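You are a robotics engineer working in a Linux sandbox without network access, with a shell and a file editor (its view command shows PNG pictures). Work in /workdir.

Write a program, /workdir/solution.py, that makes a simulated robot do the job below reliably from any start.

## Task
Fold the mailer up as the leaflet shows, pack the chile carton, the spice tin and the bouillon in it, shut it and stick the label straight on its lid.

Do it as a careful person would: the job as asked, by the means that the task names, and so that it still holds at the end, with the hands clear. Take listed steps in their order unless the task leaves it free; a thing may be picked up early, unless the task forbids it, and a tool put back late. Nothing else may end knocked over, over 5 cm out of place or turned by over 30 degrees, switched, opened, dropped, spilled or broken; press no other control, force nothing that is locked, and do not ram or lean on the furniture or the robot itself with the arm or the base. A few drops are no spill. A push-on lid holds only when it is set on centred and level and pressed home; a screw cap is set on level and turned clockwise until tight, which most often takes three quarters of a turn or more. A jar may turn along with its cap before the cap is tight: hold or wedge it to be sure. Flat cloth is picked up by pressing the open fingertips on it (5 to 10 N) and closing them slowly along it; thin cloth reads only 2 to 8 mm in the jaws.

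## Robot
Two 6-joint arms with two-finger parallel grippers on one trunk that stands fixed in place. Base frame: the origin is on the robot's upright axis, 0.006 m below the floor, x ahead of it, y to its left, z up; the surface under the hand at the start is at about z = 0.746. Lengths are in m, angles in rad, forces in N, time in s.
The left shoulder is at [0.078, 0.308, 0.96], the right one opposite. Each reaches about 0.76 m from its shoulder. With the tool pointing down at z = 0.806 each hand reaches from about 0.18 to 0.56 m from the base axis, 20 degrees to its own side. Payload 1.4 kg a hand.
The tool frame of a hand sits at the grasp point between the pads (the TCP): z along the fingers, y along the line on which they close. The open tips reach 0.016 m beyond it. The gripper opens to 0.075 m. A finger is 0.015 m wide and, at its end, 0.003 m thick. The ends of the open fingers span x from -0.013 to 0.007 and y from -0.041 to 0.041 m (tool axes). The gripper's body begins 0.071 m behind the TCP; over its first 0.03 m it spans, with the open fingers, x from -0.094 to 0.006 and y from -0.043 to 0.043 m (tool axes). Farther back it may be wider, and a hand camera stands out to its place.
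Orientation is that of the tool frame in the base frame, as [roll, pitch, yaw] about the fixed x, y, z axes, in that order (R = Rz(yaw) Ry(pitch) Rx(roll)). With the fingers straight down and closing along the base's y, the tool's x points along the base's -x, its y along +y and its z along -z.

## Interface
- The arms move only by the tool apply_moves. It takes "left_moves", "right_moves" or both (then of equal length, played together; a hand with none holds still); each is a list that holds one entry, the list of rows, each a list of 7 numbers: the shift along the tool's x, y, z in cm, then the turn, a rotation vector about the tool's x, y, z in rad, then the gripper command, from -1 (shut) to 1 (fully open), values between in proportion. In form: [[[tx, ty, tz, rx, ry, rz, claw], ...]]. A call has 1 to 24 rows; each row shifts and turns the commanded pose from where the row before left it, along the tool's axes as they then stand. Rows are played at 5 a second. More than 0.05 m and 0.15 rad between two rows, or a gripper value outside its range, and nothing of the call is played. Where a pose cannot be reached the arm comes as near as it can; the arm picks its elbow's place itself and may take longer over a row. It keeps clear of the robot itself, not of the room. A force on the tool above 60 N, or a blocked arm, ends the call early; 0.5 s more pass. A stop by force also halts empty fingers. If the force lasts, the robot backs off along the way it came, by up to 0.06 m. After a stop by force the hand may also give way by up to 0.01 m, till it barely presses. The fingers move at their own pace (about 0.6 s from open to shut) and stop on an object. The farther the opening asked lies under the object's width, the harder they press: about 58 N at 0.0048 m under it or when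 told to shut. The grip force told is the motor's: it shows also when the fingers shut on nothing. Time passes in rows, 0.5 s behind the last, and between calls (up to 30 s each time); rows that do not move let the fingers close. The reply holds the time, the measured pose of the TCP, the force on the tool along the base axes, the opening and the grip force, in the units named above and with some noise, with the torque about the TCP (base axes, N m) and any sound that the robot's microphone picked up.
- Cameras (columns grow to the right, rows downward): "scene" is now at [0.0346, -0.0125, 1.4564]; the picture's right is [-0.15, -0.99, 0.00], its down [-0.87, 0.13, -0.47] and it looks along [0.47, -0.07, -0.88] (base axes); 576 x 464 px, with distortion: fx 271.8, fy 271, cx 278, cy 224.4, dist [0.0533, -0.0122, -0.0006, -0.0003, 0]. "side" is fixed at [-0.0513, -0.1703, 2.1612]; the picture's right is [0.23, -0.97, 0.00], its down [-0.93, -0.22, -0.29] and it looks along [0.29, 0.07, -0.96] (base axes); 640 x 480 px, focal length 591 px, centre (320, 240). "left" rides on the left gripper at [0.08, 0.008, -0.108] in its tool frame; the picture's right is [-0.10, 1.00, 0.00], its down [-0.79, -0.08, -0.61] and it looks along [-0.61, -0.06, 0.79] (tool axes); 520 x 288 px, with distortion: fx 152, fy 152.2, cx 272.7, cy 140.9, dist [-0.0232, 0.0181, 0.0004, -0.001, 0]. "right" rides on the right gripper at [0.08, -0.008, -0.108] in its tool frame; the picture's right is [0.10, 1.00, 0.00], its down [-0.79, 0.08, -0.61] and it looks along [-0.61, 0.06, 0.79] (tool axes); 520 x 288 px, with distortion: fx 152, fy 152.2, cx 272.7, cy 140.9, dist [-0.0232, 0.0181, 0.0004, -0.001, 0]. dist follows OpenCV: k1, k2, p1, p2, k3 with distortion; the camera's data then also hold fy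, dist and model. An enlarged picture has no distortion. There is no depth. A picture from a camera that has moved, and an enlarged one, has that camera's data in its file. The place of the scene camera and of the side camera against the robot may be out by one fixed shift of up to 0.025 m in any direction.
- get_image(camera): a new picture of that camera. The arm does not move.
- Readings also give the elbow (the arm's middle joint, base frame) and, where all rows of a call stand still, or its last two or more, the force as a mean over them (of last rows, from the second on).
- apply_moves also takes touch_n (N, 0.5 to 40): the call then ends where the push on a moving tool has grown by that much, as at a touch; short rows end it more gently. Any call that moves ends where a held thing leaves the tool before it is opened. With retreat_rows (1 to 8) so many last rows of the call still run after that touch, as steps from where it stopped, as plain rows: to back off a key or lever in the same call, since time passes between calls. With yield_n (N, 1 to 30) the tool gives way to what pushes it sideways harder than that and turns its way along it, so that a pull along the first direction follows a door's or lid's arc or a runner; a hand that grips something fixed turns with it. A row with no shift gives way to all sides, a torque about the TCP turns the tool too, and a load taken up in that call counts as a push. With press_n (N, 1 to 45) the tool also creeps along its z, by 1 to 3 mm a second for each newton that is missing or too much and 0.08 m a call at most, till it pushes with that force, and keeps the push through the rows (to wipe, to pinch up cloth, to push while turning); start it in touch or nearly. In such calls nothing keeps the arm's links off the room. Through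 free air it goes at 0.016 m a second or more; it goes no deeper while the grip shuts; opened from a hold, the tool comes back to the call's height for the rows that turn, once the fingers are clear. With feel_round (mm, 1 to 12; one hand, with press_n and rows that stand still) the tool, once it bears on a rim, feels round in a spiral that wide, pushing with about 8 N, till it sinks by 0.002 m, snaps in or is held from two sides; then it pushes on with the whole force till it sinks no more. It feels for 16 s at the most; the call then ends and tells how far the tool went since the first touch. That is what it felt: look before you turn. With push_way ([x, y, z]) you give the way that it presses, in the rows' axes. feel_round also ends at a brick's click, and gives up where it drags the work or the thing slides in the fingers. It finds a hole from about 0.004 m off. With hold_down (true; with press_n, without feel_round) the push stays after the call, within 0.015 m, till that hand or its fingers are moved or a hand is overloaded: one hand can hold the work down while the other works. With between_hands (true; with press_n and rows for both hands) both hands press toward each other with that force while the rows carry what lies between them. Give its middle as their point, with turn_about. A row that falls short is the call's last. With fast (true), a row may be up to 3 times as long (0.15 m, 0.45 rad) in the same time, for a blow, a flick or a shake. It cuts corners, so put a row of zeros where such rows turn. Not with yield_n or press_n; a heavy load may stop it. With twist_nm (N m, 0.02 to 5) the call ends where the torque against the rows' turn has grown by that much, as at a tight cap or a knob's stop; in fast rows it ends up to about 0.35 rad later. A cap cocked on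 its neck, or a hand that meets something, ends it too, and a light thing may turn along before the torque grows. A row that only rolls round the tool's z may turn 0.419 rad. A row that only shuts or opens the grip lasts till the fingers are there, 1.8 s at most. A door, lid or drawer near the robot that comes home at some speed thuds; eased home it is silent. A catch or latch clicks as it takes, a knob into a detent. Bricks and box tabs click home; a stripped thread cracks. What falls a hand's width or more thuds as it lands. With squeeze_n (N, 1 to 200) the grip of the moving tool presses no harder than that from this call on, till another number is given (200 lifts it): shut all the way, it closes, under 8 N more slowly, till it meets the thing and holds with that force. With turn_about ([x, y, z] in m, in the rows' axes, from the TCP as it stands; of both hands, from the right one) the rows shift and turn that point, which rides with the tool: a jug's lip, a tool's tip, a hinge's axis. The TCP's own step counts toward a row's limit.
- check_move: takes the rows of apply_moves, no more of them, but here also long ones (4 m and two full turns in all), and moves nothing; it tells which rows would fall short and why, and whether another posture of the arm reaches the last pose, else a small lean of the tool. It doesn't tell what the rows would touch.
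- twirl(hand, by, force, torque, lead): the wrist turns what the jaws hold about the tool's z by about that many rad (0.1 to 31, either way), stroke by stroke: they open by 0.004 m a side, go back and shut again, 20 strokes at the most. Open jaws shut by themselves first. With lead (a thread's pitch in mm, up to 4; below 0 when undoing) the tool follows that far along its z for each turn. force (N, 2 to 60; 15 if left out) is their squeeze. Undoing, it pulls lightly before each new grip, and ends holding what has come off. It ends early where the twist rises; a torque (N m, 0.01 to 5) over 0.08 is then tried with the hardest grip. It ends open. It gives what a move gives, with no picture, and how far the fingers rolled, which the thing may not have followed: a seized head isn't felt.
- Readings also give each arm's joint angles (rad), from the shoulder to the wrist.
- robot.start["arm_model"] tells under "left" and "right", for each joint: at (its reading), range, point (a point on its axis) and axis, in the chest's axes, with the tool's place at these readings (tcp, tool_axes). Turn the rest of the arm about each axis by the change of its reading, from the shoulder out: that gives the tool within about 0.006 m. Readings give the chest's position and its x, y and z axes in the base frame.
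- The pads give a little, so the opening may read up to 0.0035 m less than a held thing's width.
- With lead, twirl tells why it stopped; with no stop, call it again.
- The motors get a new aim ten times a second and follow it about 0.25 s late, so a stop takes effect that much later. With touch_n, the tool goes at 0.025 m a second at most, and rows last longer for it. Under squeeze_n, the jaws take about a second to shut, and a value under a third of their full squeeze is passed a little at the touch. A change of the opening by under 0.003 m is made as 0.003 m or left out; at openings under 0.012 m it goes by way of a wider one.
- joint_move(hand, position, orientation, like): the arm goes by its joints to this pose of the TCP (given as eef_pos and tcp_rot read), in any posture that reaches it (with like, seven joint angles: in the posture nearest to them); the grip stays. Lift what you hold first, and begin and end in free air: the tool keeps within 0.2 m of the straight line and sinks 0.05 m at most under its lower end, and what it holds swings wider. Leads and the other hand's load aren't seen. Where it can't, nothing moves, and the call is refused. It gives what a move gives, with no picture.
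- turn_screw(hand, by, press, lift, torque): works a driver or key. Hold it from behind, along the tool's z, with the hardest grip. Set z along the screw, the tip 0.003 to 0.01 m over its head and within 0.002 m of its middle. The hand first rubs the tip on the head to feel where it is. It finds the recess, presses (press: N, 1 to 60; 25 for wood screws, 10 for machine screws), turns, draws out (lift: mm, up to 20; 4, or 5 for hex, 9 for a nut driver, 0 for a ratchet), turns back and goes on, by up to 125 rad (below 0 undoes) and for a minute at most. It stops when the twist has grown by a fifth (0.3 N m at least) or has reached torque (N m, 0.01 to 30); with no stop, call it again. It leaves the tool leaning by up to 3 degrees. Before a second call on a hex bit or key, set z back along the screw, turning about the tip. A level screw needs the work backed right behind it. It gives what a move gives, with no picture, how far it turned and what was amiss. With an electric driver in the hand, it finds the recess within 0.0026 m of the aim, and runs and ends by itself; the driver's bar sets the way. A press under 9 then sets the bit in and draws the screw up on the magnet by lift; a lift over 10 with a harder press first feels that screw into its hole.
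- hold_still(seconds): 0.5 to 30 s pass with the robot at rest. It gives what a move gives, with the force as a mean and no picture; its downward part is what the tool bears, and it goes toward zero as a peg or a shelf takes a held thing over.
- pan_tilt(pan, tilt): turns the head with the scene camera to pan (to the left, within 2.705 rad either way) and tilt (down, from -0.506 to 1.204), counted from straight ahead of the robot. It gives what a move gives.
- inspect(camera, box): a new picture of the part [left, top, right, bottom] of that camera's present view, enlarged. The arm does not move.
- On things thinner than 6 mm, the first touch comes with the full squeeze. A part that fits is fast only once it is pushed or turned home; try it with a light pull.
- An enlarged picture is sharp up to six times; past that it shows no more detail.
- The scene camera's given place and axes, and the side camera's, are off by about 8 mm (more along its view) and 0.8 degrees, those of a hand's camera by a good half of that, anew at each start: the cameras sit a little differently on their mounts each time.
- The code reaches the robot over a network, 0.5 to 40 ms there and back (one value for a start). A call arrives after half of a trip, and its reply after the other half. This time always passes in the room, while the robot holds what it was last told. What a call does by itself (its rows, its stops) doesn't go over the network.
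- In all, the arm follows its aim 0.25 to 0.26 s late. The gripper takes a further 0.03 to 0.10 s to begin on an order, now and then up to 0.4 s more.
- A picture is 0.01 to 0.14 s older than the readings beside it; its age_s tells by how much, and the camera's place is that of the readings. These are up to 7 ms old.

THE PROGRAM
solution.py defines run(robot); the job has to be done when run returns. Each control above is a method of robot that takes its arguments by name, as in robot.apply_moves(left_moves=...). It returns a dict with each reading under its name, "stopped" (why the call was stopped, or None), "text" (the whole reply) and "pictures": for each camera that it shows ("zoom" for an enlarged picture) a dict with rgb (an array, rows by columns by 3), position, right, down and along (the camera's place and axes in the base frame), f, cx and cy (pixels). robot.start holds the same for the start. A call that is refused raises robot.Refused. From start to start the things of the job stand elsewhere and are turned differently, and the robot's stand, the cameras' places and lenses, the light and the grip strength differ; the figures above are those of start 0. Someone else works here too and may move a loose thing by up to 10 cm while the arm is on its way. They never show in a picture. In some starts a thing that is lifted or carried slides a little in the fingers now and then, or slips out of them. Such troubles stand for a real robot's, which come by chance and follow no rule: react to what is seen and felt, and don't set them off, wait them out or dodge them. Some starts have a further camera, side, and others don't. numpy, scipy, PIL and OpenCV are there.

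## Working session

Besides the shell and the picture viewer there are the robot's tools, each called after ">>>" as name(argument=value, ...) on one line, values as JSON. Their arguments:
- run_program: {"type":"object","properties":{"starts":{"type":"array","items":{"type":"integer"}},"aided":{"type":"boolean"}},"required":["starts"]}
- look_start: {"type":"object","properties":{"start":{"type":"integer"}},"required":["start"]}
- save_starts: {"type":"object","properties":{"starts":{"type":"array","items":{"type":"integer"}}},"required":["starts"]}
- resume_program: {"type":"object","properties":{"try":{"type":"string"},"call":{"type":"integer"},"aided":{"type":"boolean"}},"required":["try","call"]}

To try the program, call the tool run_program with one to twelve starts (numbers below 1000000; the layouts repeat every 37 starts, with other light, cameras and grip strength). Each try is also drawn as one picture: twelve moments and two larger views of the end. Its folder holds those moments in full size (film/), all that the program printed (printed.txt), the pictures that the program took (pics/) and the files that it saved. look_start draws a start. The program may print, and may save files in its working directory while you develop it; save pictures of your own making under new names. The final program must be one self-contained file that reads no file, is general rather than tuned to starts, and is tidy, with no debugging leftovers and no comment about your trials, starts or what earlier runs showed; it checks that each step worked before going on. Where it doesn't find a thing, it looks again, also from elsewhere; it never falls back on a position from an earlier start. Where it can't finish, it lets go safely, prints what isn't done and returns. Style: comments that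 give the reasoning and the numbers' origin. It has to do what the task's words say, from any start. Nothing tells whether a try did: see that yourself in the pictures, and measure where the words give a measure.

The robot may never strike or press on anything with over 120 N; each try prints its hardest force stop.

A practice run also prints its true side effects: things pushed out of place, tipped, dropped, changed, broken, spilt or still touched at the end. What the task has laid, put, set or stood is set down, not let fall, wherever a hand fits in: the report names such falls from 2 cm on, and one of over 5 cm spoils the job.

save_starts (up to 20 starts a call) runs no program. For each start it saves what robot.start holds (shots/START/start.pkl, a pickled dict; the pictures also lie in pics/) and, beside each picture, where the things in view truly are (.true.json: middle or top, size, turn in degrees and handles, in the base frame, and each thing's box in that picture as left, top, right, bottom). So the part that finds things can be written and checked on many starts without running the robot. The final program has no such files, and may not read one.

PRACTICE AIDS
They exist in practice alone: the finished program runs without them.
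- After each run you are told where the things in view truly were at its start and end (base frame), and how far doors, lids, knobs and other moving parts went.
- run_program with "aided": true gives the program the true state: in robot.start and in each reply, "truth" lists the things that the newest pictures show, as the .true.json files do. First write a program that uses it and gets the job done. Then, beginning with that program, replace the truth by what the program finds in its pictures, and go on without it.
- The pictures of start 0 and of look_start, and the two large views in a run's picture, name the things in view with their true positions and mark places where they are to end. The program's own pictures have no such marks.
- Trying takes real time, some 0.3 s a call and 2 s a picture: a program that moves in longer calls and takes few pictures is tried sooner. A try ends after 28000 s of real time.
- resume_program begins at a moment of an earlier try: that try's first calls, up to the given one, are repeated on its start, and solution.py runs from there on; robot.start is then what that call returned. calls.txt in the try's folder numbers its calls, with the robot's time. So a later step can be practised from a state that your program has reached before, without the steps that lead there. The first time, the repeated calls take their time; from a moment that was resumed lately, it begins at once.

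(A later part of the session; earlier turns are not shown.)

```bash
cd /workdir && cat src/10_kin.py src/15_arm.py
```

```text
from functools import lru_cache

import cv2
import numpy as np
from scipy.optimize import least_squares
from scipy.spatial.transform import Rotation

SIDES = ("left", "right")
EX, EY, EZ = np.eye(3)
NO_MOVE = np.eye(4)
MM = 0.001
DEG = np.pi / 180


class Trouble(Exception):
    """A step has failed and could not be put right."""


# ---------------------------------------------------------------- geometry

def unit(v):
    v = np.asarray(v, float)
    return v / np.linalg.norm(v)


def turn(axis, angle):
    """Rotation matrix about a unit axis."""
    return cv2.Rodrigues(np.multiply(axis, float(angle)))[0]


def frame(rot=None, pos=(0, 0, 0)):
    out = NO_MOVE.copy()
    if rot is not None:
        out[:3, :3] = rot
    out[:3, 3] = pos
    return out


def inverse(pose):
    return frame(pose[:3, :3].T, -pose[:3, :3].T @ pose[:3, 3])


def carry(pose, points):
    """Points given in the frame `pose`, expressed in its parent frame."""
    return np.asarray(points, float) @ pose[:3, :3].T + pose[:3, 3]


def rotvec(rot):
    return cv2.Rodrigues(np.ascontiguousarray(rot))[0].ravel()


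def small_pose(v):
    """Pose from a shift (first three numbers) and a rotation vector."""
    return frame(cv2.Rodrigues(np.array(v[3:6], float))[0], v[:3])


def blend(a, b, t):
    spin = Rotation.from_matrix(a[:3, :3].T @ b[:3, :3]).as_rotvec()
    return frame(a[:3, :3] @ Rotation.from_rotvec(t * spin).as_matrix(), (1 - t) * a[:3, 3] + t * b[:3, 3])


def shifted(pose, shift):
    return frame(pose[:3, :3], pose[:3, 3] + shift)


def wrap(angle, period=2 * np.pi):
    return (angle + period / 2) % period - period / 2


# -------------------------------------------------------------- kinematics

class Chain:
    """One arm's six joints, built from robot.start["arm_model"]."""

    USED = [0, 1, 3, 4, 5, 6]       # the model's third joint is a dummy
    # In this posture the upper arm is upright and the rest points straight ahead.
    HOME = np.array([0, 0, np.pi / 2, 0, np.pi / 2, 0])

    def __init__(self, model, chest):
        self.limits = np.array(model["range"])[self.USED]
        self.zero = np.array(model["at"])[self.USED]
        self.points = np.array(model["point"])[self.USED] + chest
        self.axes = np.array([unit(model["axis"][i]) for i in self.USED])
        tool = Rotation.from_matrix(np.array(model["tool_axes"]).T).as_matrix()
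        self.tool = frame(tool, np.array(model["tcp"]) + chest)
        self.tool, self.points, self.axes = self.links(self.HOME)
        self.zero = self.HOME
        self.wrist = carry(inverse(self.tool), [self.points[4, 0], *self.points[5, 1:]])

    def links(self, q):
        """Tool pose, and a point and the axis of each joint."""
        rot, pos, points, axes = np.eye(3), np.zeros(3), [], []
        for point, axis, angle in zip(self.points, self.axes, q - self.zero):
            points.append(rot @ point + pos)
            axes.append(rot @ axis)
            rot = rot @ turn(axis, angle)
            pos = points[-1] - rot @ point
        return frame(rot, pos) @ self.tool, np.array(points), np.array(axes)

    def pose(self, q):
        return self.links(q)[0]

    def solve(self, pose):
        """Elbow-up joint angles for a pose, and the least margin (rad) to a limit; below 0 is out of reach."""
        base, shoulder, elbow, pitch, yaw = self.points[:5]
        wrist = carry(pose, self.wrist)
        heading = np.arctan2(wrist[1] - base[1], wrist[0] - base[0])
        rot = turn(EZ, -heading) @ pose[:3, :3]
        dip, swing = np.arctan2(-rot[2, 2], rot[0, 2]), np.arcsin(np.clip(rot[1, 2], -1, 1))
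        rest = turn(EZ, -swing) @ turn(EY, -dip) @ rot @ self.tool[:3, :3].T
        roll = np.arctan2(rest[2, 1], rest[1, 1])
        short = yaw[0] - pitch[0]
        out = np.hypot(*(wrist - base)[:2]) - (shoulder[0] - base[0]) - short * np.cos(dip)
        up = wrist[2] - shoulder[2] + short * np.sin(dip)
        upper, fore, span = elbow[2] - shoulder[2], np.linalg.norm(pitch - elbow), np.hypot(out, up)
        cosine = (span ** 2 - upper ** 2 - fore ** 2) / (2 * upper * fore)
        bend = np.arccos(np.clip(cosine, -1, 1))
        lean = np.arctan2(out, up) - np.arctan2(fore * np.sin(bend), upper + fore * np.cos(bend))
        crook = bend + np.arctan2(pitch[2] - elbow[2], pitch[0] - elbow[0])
        q = np.array([heading * self.axes[0, 2], lean, crook, dip - lean - crook + np.pi / 2,
                      np.pi / 2 + swing * self.axes[4, 2], roll * self.axes[5, 0]])
        margin = min(np.min(q - self.limits[:, 0]), np.min(self.limits[:, 1] - q), 4 * (0.97 - cosine))
        return q, margin


# Every hand pose below is that of the middle of the fingers' end, in the tool's axes.
TIP = frame(pos=(1 * MM, 0, 16 * MM))

# A moving joint trails its command by about this much (rad), which is its friction over its stiffness.
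FRICTION_LAG = np.array([4, 21, 12, 11, 13, 11]) * MM
STIFFNESS = np.array([80, 80, 80, 10, 10, 10])       # N m a rad, from the force readings when pressing on the table

# Expected size of each error of an arm: a shift and a turn of each of its six links (a joint's zero is the
# turn about its axis), joint zeros, play, sag per N m of gravity, and the shift and turn of the camera's mount.
ERROR_SIZES = np.concatenate([np.tile([0.0015] * 3 + [0.008] * 3, 6), [0.015, 0.015, 0.02, 0.04, 0.04, 0.04],
                              [0.003] * 6, [1e-6, 0.0015, 0.0015, 0.008, 0.008, 1e-6], [0.004] * 3 + [0.008] * 3])
MOUNT_ERROR = slice(54, 60)


class Arm:
    """What is known of one arm: its errors, its last reading and the command it holds."""

    def __init__(self, side, start):
        self.side = side
        self.sign = 1 if side == "right" else -1        # its side along the mailer's x
        self.chain = Chain(start["arm_model"][side], np.array(start["chest position"]))
        self.set_errors(np.zeros(len(ERROR_SIZES)))
        self.lag = FRICTION_LAG.copy()
        self.way = np.zeros(6)      # which way each joint was last driven, -1 to 1
        self.trim = np.zeros(6)     # what the readings asked to be added to the command
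        self.push = np.zeros(3)     # the force (N) that the fingertips are to exert
        self.claw = 1.0
        self.read(start)
        self.adopt()

    def read(self, reply):
        rot = Rotation.from_euler("xyz", reply[self.side + "_tcp_rot"]).as_matrix()
        self.told = frame(rot, reply[self.side + "_eef_pos"])
        self.q = self.chain.solve(self.told)[0]
        self.width = reply[self.side + "_grip_width"]
        self.force = np.array(reply.get(self.side + "_mean force", reply[self.side + "_force"]))

    def adopt(self):
        """Take the measured pose as the commanded one, as the robot does after a stop."""
        self.command, self.aim, self.goal = self.told, self.q, self.pose
        self.way, self.trim, self.push = np.zeros(6), np.zeros(6), np.zeros(3)

    def set_errors(self, errors):
        self.errors = errors
        self.offsets = errors[36:42] + np.sum(errors[:36].reshape(6, 6)[:, 3:] * self.chain.axes, axis=1)
        self.bends = [frame(pos=point) @ small_pose(v) @ frame(pos=-point)
                      for point, v in zip(self.chain.points, errors[:36].reshape(6, 6))]

    def weight_torques(self, q):
        """Gravity's torque at each joint, from rough link masses (kg); the calibration scales it."""
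        tool, points, axes = self.chain.links(q)
        places = np.array([points[0], (points[1] + points[2]) / 2, (points[2] + points[3]) / 2, points[4],
                           carry(tool, self.chain.wrist), carry(tool, [-0.04, 0, -0.08])])
        masses = np.triu(np.tile([0, 1.4, 1.0, 0.45, 0.35, 0.7], (6, 1)))
        levers = masses @ places - masses.sum(1)[:, None] * points
        return 9.81 * (axes[:, 1] * levers[:, 0] - axes[:, 0] * levers[:, 1])

    def true_pose(self, q, way=0, torques=None):
        """Where the fingertips truly are at these joint readings."""
        zeros, play, sag = self.errors[36:54].reshape(3, 6)
        angles = q + zeros + play * way + sag * (self.weight_torques(q) if torques is None else torques)
        pose = np.eye(4)
        for bend, point, axis, angle in zip(self.bends, self.chain.points, self.chain.axes, angles - self.chain.zero):
            rot = turn(axis, angle)
            pose = pose @ bend @ frame(rot, point - rot @ point)
        return pose @ self.chain.tool @ TIP

    @property
    def pose(self):
        return self.true_pose(self.q, self.way)

    def angles_for(self, pose, way=0):
        """The joint readings at which the fingertips are truly at this pose, and their margin to the limits."""
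        nominal = pose @ inverse(TIP)
        for _ in range(3):
            q = self.chain.solve(nominal)[0]
            nominal = pose @ inverse(self.true_pose(q, way)) @ self.chain.pose(q)
        return self.chain.solve(nominal)

    def roughly(self, pose):
        """As angles_for, but quicker and to a degree or so: for planning."""
        q, margin = self.chain.solve(pose @ inverse(TIP))
        return q - self.offsets, margin

    def lead_for(self, q, push):
        """How far each joint's command has to lead for the fingertips to exert a force."""
        tool, points, axes = self.chain.links(q)
        return np.cross(axes, (tool @ TIP)[:3, 3] - points) @ push / STIFFNESS

    def row_to(self, q):
        """The row that brings the joints to q: each is led by its friction lag the way it is going."""
        self.way = np.clip(self.way + (q - self.aim) / 0.002, -1, 1)
        self.aim = q
        lead = self.lag * self.way + self.trim + self.lead_for(q, self.push)
        pose = self.chain.pose(np.clip(q + lead, *(self.chain.limits + (0.02, -0.02)).T))
        step, self.command = inverse(self.command) @ pose, pose
        spin = Rotation.from_matrix(step[:3, :3]).as_rotvec()
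        return [*map(float, 100 * step[:3, 3]), *map(float, spin), float(self.claw)]


def halves(row):
    """Two rows that together make this one."""
    shift, spin = np.array(row[:3]) / 2, np.array(row[3:6]) / 2
    later = Rotation.from_rotvec(-spin).apply(shift)
    return [[*map(float, part), *map(float, spin), row[6]] for part in (shift, later)]


def pointing(along, edge):
    """Tool axes with the fingers pointing along one direction and their straight edge (camera side) toward another."""
    z = unit(along)
    x = unit(edge - z * (z @ edge))
    return np.column_stack([x, np.cross(z, x), z])


def claw_for(opening):
    return float(np.clip(opening / 0.0375 - 1, -1, 1))


class Step:
    """A pose for the fingertips, the force (N) and the opening (m) they are to have there, and the fewest rows to it."""

    def __init__(self, pose, push=None, opening=None, rows=1, folds=None):
        self.pose, self.push, self.opening, self.rows, self.folds = pose, push, opening, rows, folds


class Hands:
    """Moves both arms along paths of true fingertip poses."""

    def __init__(self, robot):
        self.robot = robot
        self.arms = {side: Arm(side, robot.start) for side in SIDES}
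        self.left, self.right = self.arms["left"], self.arms["right"]
        self.clicks = 0

    def play(self, rows, **options):
        reply = self.robot.apply_moves(**{arm.side + "_moves": [r] for arm, r in rows.items()}, **options)
        self.clicks += "click" in reply["text"]
        for arm in self.arms.values():
            arm.read(reply)
        short = [arm for arm in rows if arm.side + " hand out of reach" in reply["text"]]
        for arm in self.arms.values() if reply["stopped"] else short:
            self.restate(arm)
        return reply["stopped"] or ("out of reach" if short else None)

    def restate(self, arm):
        """After a stop or a row that fell short the robot's commanded pose is unknown: give it outright."""
        angles = Rotation.from_matrix(arm.told[:3, :3]).as_euler("xyz")
        arm.adopt()
        try:
            arm.read(self.robot.joint_move(hand=arm.side, position=arm.told[:3, 3].tolist(), orientation=angles.tolist()))
        except self.robot.Refused:
            pass

    def press(self, forces, rows=3):
        """Build up or let off the force (N, base axes) that each arm exerts where it stands."""
        return self.move({arm: Step(arm.goal, push=force, rows=rows) for arm, force in forces.items()})

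    def move(self, paths, pace=0.025, by_joints=False, rest=2, **options):
        """Take each arm through its steps (equally many for each), at up to `pace` m a row; tell why it stopped."""
        paths = {arm: [s if isinstance(s, Step) else Step(s) for s in (path if isinstance(path, list) else [path])]
                 for arm, path in paths.items()}
        rows = {arm: [] for arm in paths}
        for steps in zip(*paths.values()):
            legs = [(arm, step, arm.angles_for(step.pose, arm.way)[0]) for arm, step in zip(paths, steps)]
            count = 1
            for arm, step, angles in legs:
                # A row may turn 0.15 rad; 0.1 leaves room for the friction leads changing sides.
                gap = inverse(arm.goal) @ step.pose
                spin = max(np.linalg.norm(rotvec(gap[:3, :3])), *np.abs(angles - arm.aim))
                count = max(count, step.rows, np.linalg.norm(gap[:3, 3]) / pace, spin / 0.1)
            count = int(np.ceil(count))
            for arm, step, angles in legs:
                aim, push, claw = arm.aim, arm.push, arm.claw
                if np.allclose(step.pose, arm.goal):
                    angles = aim
                for t in np.arange(1, count + 1) / count:
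                    if step.push is not None:
                        arm.push = push + t * (step.push - push)
                    if step.opening is not None:
                        arm.claw = claw + t * (claw_for(step.opening) - claw)
                    if by_joints or angles is aim:
                        rows[arm].append(arm.row_to(aim + t * (angles - aim)))
                    else:
                        rows[arm].append(arm.row_to(arm.angles_for(blend(arm.goal, step.pose, t), arm.way)[0]))
                arm.goal = step.pose
        for arm in rows:
            rows[arm] += [[0.0] * 6 + [float(arm.claw)]] * rest
        return self.play_all(rows, **options)

    def play_all(self, rows, **options):
        """Play any number of rows, halving those that are too long for one."""
        steps, todo = [], list(zip(*rows.values()))
        while todo:
            step = todo.pop(0)
            if all(np.linalg.norm(row[:3]) < 4.9 and np.linalg.norm(row[3:6]) < 0.148 for row in step):
                steps.append(step)
            else:
                todo[:0] = zip(*map(halves, step))
        for first in range(0, len(steps), 24):
            stopped = self.play(dict(zip(rows, map(list, zip(*steps[first:first + 24])))), **options)
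            if stopped:
                return stopped
        return None

    def settle(self, *arms, within=0.8 * MM, tries=3):
        """In free air: correct the command by the readings until the fingertips are where they should be."""
        for _ in range(tries):
            off = [arm for arm in arms if np.linalg.norm(arm.pose[:3, 3] - arm.goal[:3, 3]) > within]
            if not off:
                return
            for arm in off:
                error = arm.aim - arm.q
                moves = np.abs(error) > 0.0012
                onward = moves & (error * arm.way > 0)
                arm.trim = np.clip(np.where(onward, arm.trim + error, np.where(moves, 0, arm.trim)), -0.03, 0.03)
                arm.way = np.where(moves & ~onward, np.sign(error), arm.way)
            self.play_all({arm: [arm.row_to(arm.aim), arm.row_to(arm.aim)] for arm in off})

    def grip(self, openings, rows=4, **options):
        """Open the fingers of each arm to a width (m)."""
        for arm, opening in openings.items():
            arm.claw = claw_for(opening)
        return self.play({arm: [[0.0] * 6 + [arm.claw]] * rows for arm in openings}, **options)
```

```bash
cd /workdir && cat src/20_see.py src/22_find.py src/25_blank.py src/30_mailer.py
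```

```text
# ------------------------------------------------------------------ pictures

class View:
    """A picture with its camera. `pose` may be replaced by a better one than the camera told."""

    def __init__(self, picture):
        self.rgb = picture["rgb"].astype(np.float32)
        axes = np.column_stack([picture[key] for key in ("right", "down", "along")])
        self.told = frame(Rotation.from_matrix(axes).as_matrix(), picture["position"])
        self.pose = self.told
        self.focal = np.array([picture["f"], picture.get("fy", picture["f"])])
        self.centre = np.array([picture["cx"], picture["cy"]]) - 0.5     # pixel centres lie at halves
        self.dist = np.array(picture.get("dist", np.zeros(5)), float)
        self.size = np.array(self.rgb.shape[1::-1])

    def balance(self):
        """Take out the colour cast: the brightest tenth of a picture of the table is the pale grey top."""
        colours = self.rgb[::3, ::3].reshape(-1, 3)
        light = colours.sum(1)
        white = np.median(colours[light >= np.percentile(light, 90)], axis=0)
        self.rgb *= white[1] / white
        return self

    def project(self, points, pose=None):
        """Pixels of points; those behind or far beside the camera fall outside the picture."""
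        local = carry(inverse(self.pose if pose is None else pose), points)
        depth = np.maximum(local[..., 2], 0.3 * np.hypot(local[..., 0], local[..., 1]) + 1e-9)
        x, y = local[..., 0] / depth, local[..., 1] / depth
        k1, k2, p1, p2, k3 = self.dist
        r2 = x * x + y * y
        gain = 1 + r2 * (k1 + r2 * (k2 + r2 * k3))
        bent = [x * gain + 2 * p1 * x * y + p2 * (r2 + 2 * x * x), y * gain + p1 * (r2 + 2 * y * y) + 2 * p2 * x * y]
        return np.stack(bent, -1) * self.focal + self.centre

    def rays(self, pixels):
        """Directions in the base frame, scaled to a depth of one."""
        flat = ((np.asarray(pixels, float) - self.centre) / self.focal).reshape(-1, 1, 2)
        flat = cv2.undistortPointsIter(flat, np.eye(3), self.dist, None, None, (cv2.TERM_CRITERIA_COUNT, 30, 0))[:, 0]
        return np.column_stack([flat, np.ones(len(flat))]) @ self.pose[:3, :3].T

    def at_height(self, pixels, z):
        rays = self.rays(pixels)
        return self.pose[:3, 3] + rays * ((z - self.pose[2, 3]) / rays[:, 2:])

    def shows(self, pixels, border=1):
        return np.all((pixels >= border) & (pixels <= self.size - 1 - border), axis=-1)

    def sample(self, pixels, image=None):
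        """Bilinear values at a rows x columns x 2 array of pixels."""
        pixels = np.clip(pixels, -9, 9999).astype(np.float32)
        return cv2.remap(self.rgb if image is None else image, pixels[..., 0], pixels[..., 1], cv2.INTER_LINEAR)


# ---------------------------------------------------- finding things, roughly

def tealness(rgb):
    return (rgb[..., 1] - rgb[..., 0]) / (rgb[..., 1] + rgb[..., 0] + 8)


def on_table(x, y, yaw, z):
    return frame(turn(EZ, yaw), (x, y, z))


def best_place(view, marks, z, middle, spans, steps):
    """Try a thing at a grid of places (x, y, turn) on the table, then ever finer around the best.

    A mark is (points on the thing, a picture that is 1 where such points may lie). Gives the pose and its score, 0 to 1."""
    def scores(xs, ys, yaw):
        shifts = np.stack(np.meshgrid(xs, ys, z, indexing="ij"), -1).reshape(-1, 1, 3)
        shares = [view.sample(view.project(shifts + points @ turn(EZ, yaw).T), image).mean(1) for points, image in marks]
        return np.prod(shares, axis=0).reshape(len(xs), len(ys))

    for _ in range(3):
        grid = [at + np.arange(-span, span + step / 2, step) for at, span, step in zip(middle, spans, steps)]
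        table = np.stack([scores(*grid[:2], yaw) for yaw in grid[2]], -1)
        middle = [values[i] for values, i in zip(grid, np.unravel_index(table.argmax(), table.shape))]
        spans, steps = np.multiply(steps, 1.5), np.divide(steps, 4)
    return on_table(*middle, z), table.max()


def soft(mask):
    return cv2.GaussianBlur(mask.astype(np.float32), None, 1)


# The leaflet is an A3 board that leans back by 30 degrees, with two rows of five teal drawings.
LEAFLET_FACE = frame(turn(EX, 60 * DEG))
LEAFLET_SIZE = (0.42, 0.3, 0.006)


def find_leaflet(view, table):
    """The pose of the leaflet's foot, and how well it fits."""
    def on_face(us, vs):
        return carry(LEAFLET_FACE, np.array([(u, v, 0) for u in us for v in vs]) * MM)

    columns = np.arange(-160, 161, 80)
    drawings = on_face([*(columns - 14), *(columns + 14)], (55, 75, 182, 202))
    paper = on_face(range(-200, 201, 40), (14, 148, 255))
    teal, light = tealness(view.rgb), view.rgb[..., 0]
    marks = [(drawings, soft((teal > 0.06) & (view.rgb[..., 2] > view.rgb[..., 0]))),
             (paper, soft((teal < 0.05) & (light > 0.55 * np.percentile(light, 90))))]
    return best_place(view, marks, table, (0.7, -0.3, -90 * DEG), (0.3, 0.5, 45 * DEG), (0.015, 0.015, 5 * DEG))


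# ------------------------------------------------------------ the flat blank

# The mailer's frame: origin in the middle of its floor, x to the right, y toward the lid, z up. The card is 3 mm
# thick. This is the right half of its outline (mm), measured in enlarged pictures.
CARD = 3 * MM
OUTLINE = np.array([
    (10.5, -129.4), (100, -129.4), (100, -127.4), (138, -124.8), (162.5, -111.8), (162.5, -73), (159, -70.5),
    (166, -68), (166, -63.7), (234.7, -60.5), (234.7, 60.5), (166, 63.7), (166, 68), (159, 70.5), (162.5, 73),
    (162.5, 111.8), (138, 124.8), (100, 127.4), (92, 129.5), (92, 133.7), (104, 136), (115.7, 143.2), (131, 161.3),
    (146, 187), (146, 234.4), (92, 253), (92, 259), (87, 259), (87, 296), (85.4, 304), (80.7, 310.7), (74, 315.3),
    (66, 316.9), (0, 316.9)]) * MM


def outline_points():
    """Points every 4 mm on the long edges of the blank's upper face, with their outward normals."""
    points, normals = [], []
    for a, b in zip(OUTLINE, OUTLINE[1:]):
        length = np.linalg.norm(b - a)
        if length < 11 * MM:
            continue
        dx, dy = (b - a) / length
        for x, y in a + np.outer(np.arange(4 * MM, length - 3 * MM, 4 * MM), (dx, dy)):
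            if x > 0.23 and 0.018 < abs(y) < 0.052:     # the locking tabs stand out here
                continue
            points += [(x, y, CARD / 2), (-x, y, CARD / 2)]
            normals += [(dy, -dx, 0), (-dy, -dx, 0)]
    return np.array(points), np.array(normals)


EDGE_POINTS, EDGE_NORMALS = outline_points()


def card_edges(view, points, normals, reach):
    """Seek the step from teal card to pale table across each outline point, within `reach` pixels.

    Gives which were found, their pixels and the search directions."""
    pixels = view.project(points)
    along = view.project(points + np.cross(normals, EZ) * MM) - pixels
    across = along[:, ::-1] * (-1, 1) / (np.linalg.norm(along, axis=1, keepdims=True) + 1e-12)
    across *= np.sign(np.sum((view.project(points + normals * MM) - pixels) * across, axis=1, keepdims=True))
    steps = np.arange(-reach - 3, reach + 3.1, 0.5)
    line = pixels[:, None] + steps[None, :, None] * across[:, None]
    red, green, _ = np.moveaxis(view.sample(line), -1, 0)
    teal = (green - red) / (green + red + 8)
    first = np.argmax(teal[:, :-12] - teal[:, 12:] + teal[:, 4:-8] - teal[:, 8:-4], axis=1)
    rows, last = np.arange(len(first)), first + 12
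    # Green less red is linear in the light, so its half-way point is the edge however blurred the picture is.
    window = (green - red)[rows[:, None], first[:, None] + np.arange(13)]
    inside, outside = window[:, :2].mean(1, keepdims=True), window[:, -2:].mean(1, keepdims=True)
    share = np.clip((window - outside) / (inside - outside + 1e-6), 0, 1)
    offset = steps[first] + (share.sum(1) - 0.5) / 2
    found = (view.shows(line[rows, first]) & view.shows(line[rows, last]) & (teal[rows, first] > 0.15)
             & (np.abs(teal[rows, last]) < 0.08) & (red[rows, last] > 1.5 * red[rows, first]))
    return found, pixels + offset[:, None] * across, across


def locate_camera(view, mailer, reaches=(24, 14, 8, 4, 3)):
    """Move view.pose until the flat blank's outline lies on its picture.

    Gives the covariance of that pose (as for small_pose), or None if too little of the outline fits."""
    points, normals = carry(mailer, EDGE_POINTS), EDGE_NORMALS @ mailer[:3, :3].T
    guess, change = view.pose, np.zeros(6)
    pull = np.array([8] * 3 + [3] * 3)       # a weak pull toward the guess, for views of a single edge
    for reach in reaches:
        found, pixels, across = card_edges(view, points, normals, reach)
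        if found.sum() < 60:
            return None

        def misses(v):
            gaps = view.project(points[found], guess @ small_pose(v)) - pixels[found]
            return np.concatenate([np.sum(gaps * across[found], axis=1), pull * v])

        fit = least_squares(misses, change, loss="cauchy", f_scale=reach / 6, x_scale=0.01, max_nfev=25)
        change = fit.x
        view.pose = guess @ small_pose(change)
    if np.percentile(np.abs(fit.fun), 80) > 0.9:
        return None
    return np.linalg.inv(fit.jac.T @ fit.jac) * 0.6 ** 2      # neighbouring points err alike: count 0.6 px each


def finger_apex(views, near):
    """The pixel of the shut fingers' end: they are what stays dark in all of a hand's pictures."""
    left, top = int(near[0]) - 20, int(near[1]) - 14
    light = np.percentile([view.rgb[top:top + 34, left:left + 41, 1] for view in views], 80, axis=0)
    light = cv2.resize(light, None, fx=8, fy=8, interpolation=cv2.INTER_LINEAR)
    limit = (np.percentile(light[-40:], 10) + np.percentile(light[:40], 20)) / 2
    _, labels, stats, _ = cv2.connectedComponentsWithStats((light < limit).astype(np.uint8))
    rows, columns = np.nonzero(labels == 1 + np.argmax(stats[1:, cv2.CC_STAT_AREA]))
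    return np.array([left + (columns[rows < rows.min() + 16].mean() + 0.5) / 8, top + rows.min() / 8]) - 0.5


def fit_errors(shots, mailer, tips):
    """Find both arms' errors and the blank's pose from hand pictures of it.

    A shot is (arm, joint readings, ways, camera mount, the camera's pose against the blank, its covariance);
    tips gives for each arm a list of (point on the fingers, its ray in the camera)."""
    arms = list(tips)
    slack = np.diag([0.0004] * 3 + [0.0025] * 3) ** 2       # what the error model leaves out
    weights = [np.linalg.cholesky(np.linalg.inv(shot[5] + slack)).T for shot in shots]
    torques = [shot[0].weight_torques(shot[1]) for shot in shots]
    mounts = {shot[0]: shot[3] for shot in shots}

    def placed(x):
        return mailer @ small_pose([*(0.02 * x[-4:-1]), 0, 0, 0.05 * x[-1]])

    def misses(x):
        out = [x]
        for arm, errors in zip(arms, x[:-4].reshape(len(arms), -1) * ERROR_SIZES):
            arm.set_errors(errors)
            for point, ray in tips[arm]:
                seen = carry(inverse(mounts[arm] @ small_pose(errors[MOUNT_ERROR])), point)
                out.append((seen - ray * seen[2])[:2] / 0.0003)
        blank = placed(x)
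        for (arm, q, way, mount, camera, _), weight, torque in zip(shots, weights, torques):
            gap = inverse(blank @ camera) @ arm.true_pose(q, way, torque) @ mount @ small_pose(arm.errors[MOUNT_ERROR])
            out.append(weight @ np.concatenate([gap[:3, 3], rotvec(gap[:3, :3])]))
        return np.concatenate(out)

    fit = least_squares(misses, np.zeros(len(arms) * len(ERROR_SIZES) + 4), method="lm", ftol=1e-4)
    left_over = misses(fit.x)[-6 * len(shots):].reshape(-1, 6)
    return placed(fit.x), np.linalg.norm(left_over, axis=1)


# ------------------------------------------------------- the mailer's panels

def oblong(x0, x1, y0, y1):
    return [(x0, y0), (x1, y0), (x1, y1), (x0, y1)]


def list_panels():
    """For each panel: its parent, a point on their crease, the way it lies from there, and its corners (flat, mm)."""
    panels = {
        "floor": (None, (0, 0), EX, oblong(-103.3, 103.3, -66.5, 66.5)),
        "front wall": ("floor", (0, -66.5), -EY, oblong(-100, 100, -129.4, -66.5)),
        "back wall": ("floor", (0, 66.5), EY, oblong(-100, 100, 66.5, 129.5)),
        "lid": ("back wall", (0, 129.5), EY, oblong(-92, 92, 129.5, 259)),
        "tuck flap": ("lid", (0, 259), EY, [(-87, 259), (87, 259), (87, 299), (80.7, 310.7), (69, 316.9),
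                                            (-69, 316.9), (-80.7, 310.7), (-87, 299)])}
    ear = np.array([(100, 70.5), (162.5, 70.5), (162.5, 111.8), (138, 124.8), (100, 127.4)])
    wing = [(92, 133.7), (104, 136), (115.7, 143.2), (131, 161.3), (146, 187), (146, 234.4), (92, 253)]
    for side, sign in (("left ", -1), ("right ", 1)):
        for name, parent, crease, corners in (
                ("front ear", "front wall", 100, ear * (1, -1)), ("back ear", "back wall", 100, ear),
                ("outer wall", "floor", 103.3, oblong(103.3, 166.3, -68, 68)),
                ("wall top", side + "outer wall", 166.3, oblong(166.3, 173.2, -63.7, 63.7)),
                ("inner wall", side + "wall top", 173.2, [(173.2, -63.4), (234.7, -60.5), (234.7, 60.5), (173.2, 63.4)]),
                ("lid wing", "lid", 92, wing)):
            panels[side + name] = (parent, (sign * crease, 0), sign * EX, np.multiply(corners, (sign, 1)))
    return {name: (parent, np.append(crease, 0) * MM, np.cross(way, EZ), np.pad(corners, ((0, 0), (0, 1))) * MM)
            for name, (parent, crease, way, corners) in panels.items()}


PANELS = list_panels()


@lru_cache(maxsize=512)
def folded_frames(angles):
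    frames = {None: NO_MOVE}
    for angle, (name, (parent, crease, axis, _)) in zip(angles, PANELS.items()):
        rot = turn(axis, angle * DEG)
        frames[name] = frames[parent] @ frame(rot, crease - rot @ crease)
    return frames


class Mailer:
    """Where the mailer is and how far each crease is folded (degrees)."""

    def __init__(self, pose, angles=None):
        self.pose = pose
        self.angles = dict.fromkeys(PANELS, 0.0) | (angles or {})

    def folded(self, folds=None):
        """For each panel, the pose that takes its flat coordinates to the mailer's, with some creases set otherwise."""
        return folded_frames(tuple((self.angles | (folds or {})).values()))

    def hand(self, at, rot, part=(0, 0, 0)):
        """The hand's pose with a part of it (mm from the middle of the tips) at a point (mm, the mailer's axes)."""
        return self.pose @ frame(rot, np.multiply(at, MM)) @ frame(pos=np.multiply(part, -MM))

    def way(self, vector):
        return self.pose[:3, :3] @ np.asarray(vector, float)
```

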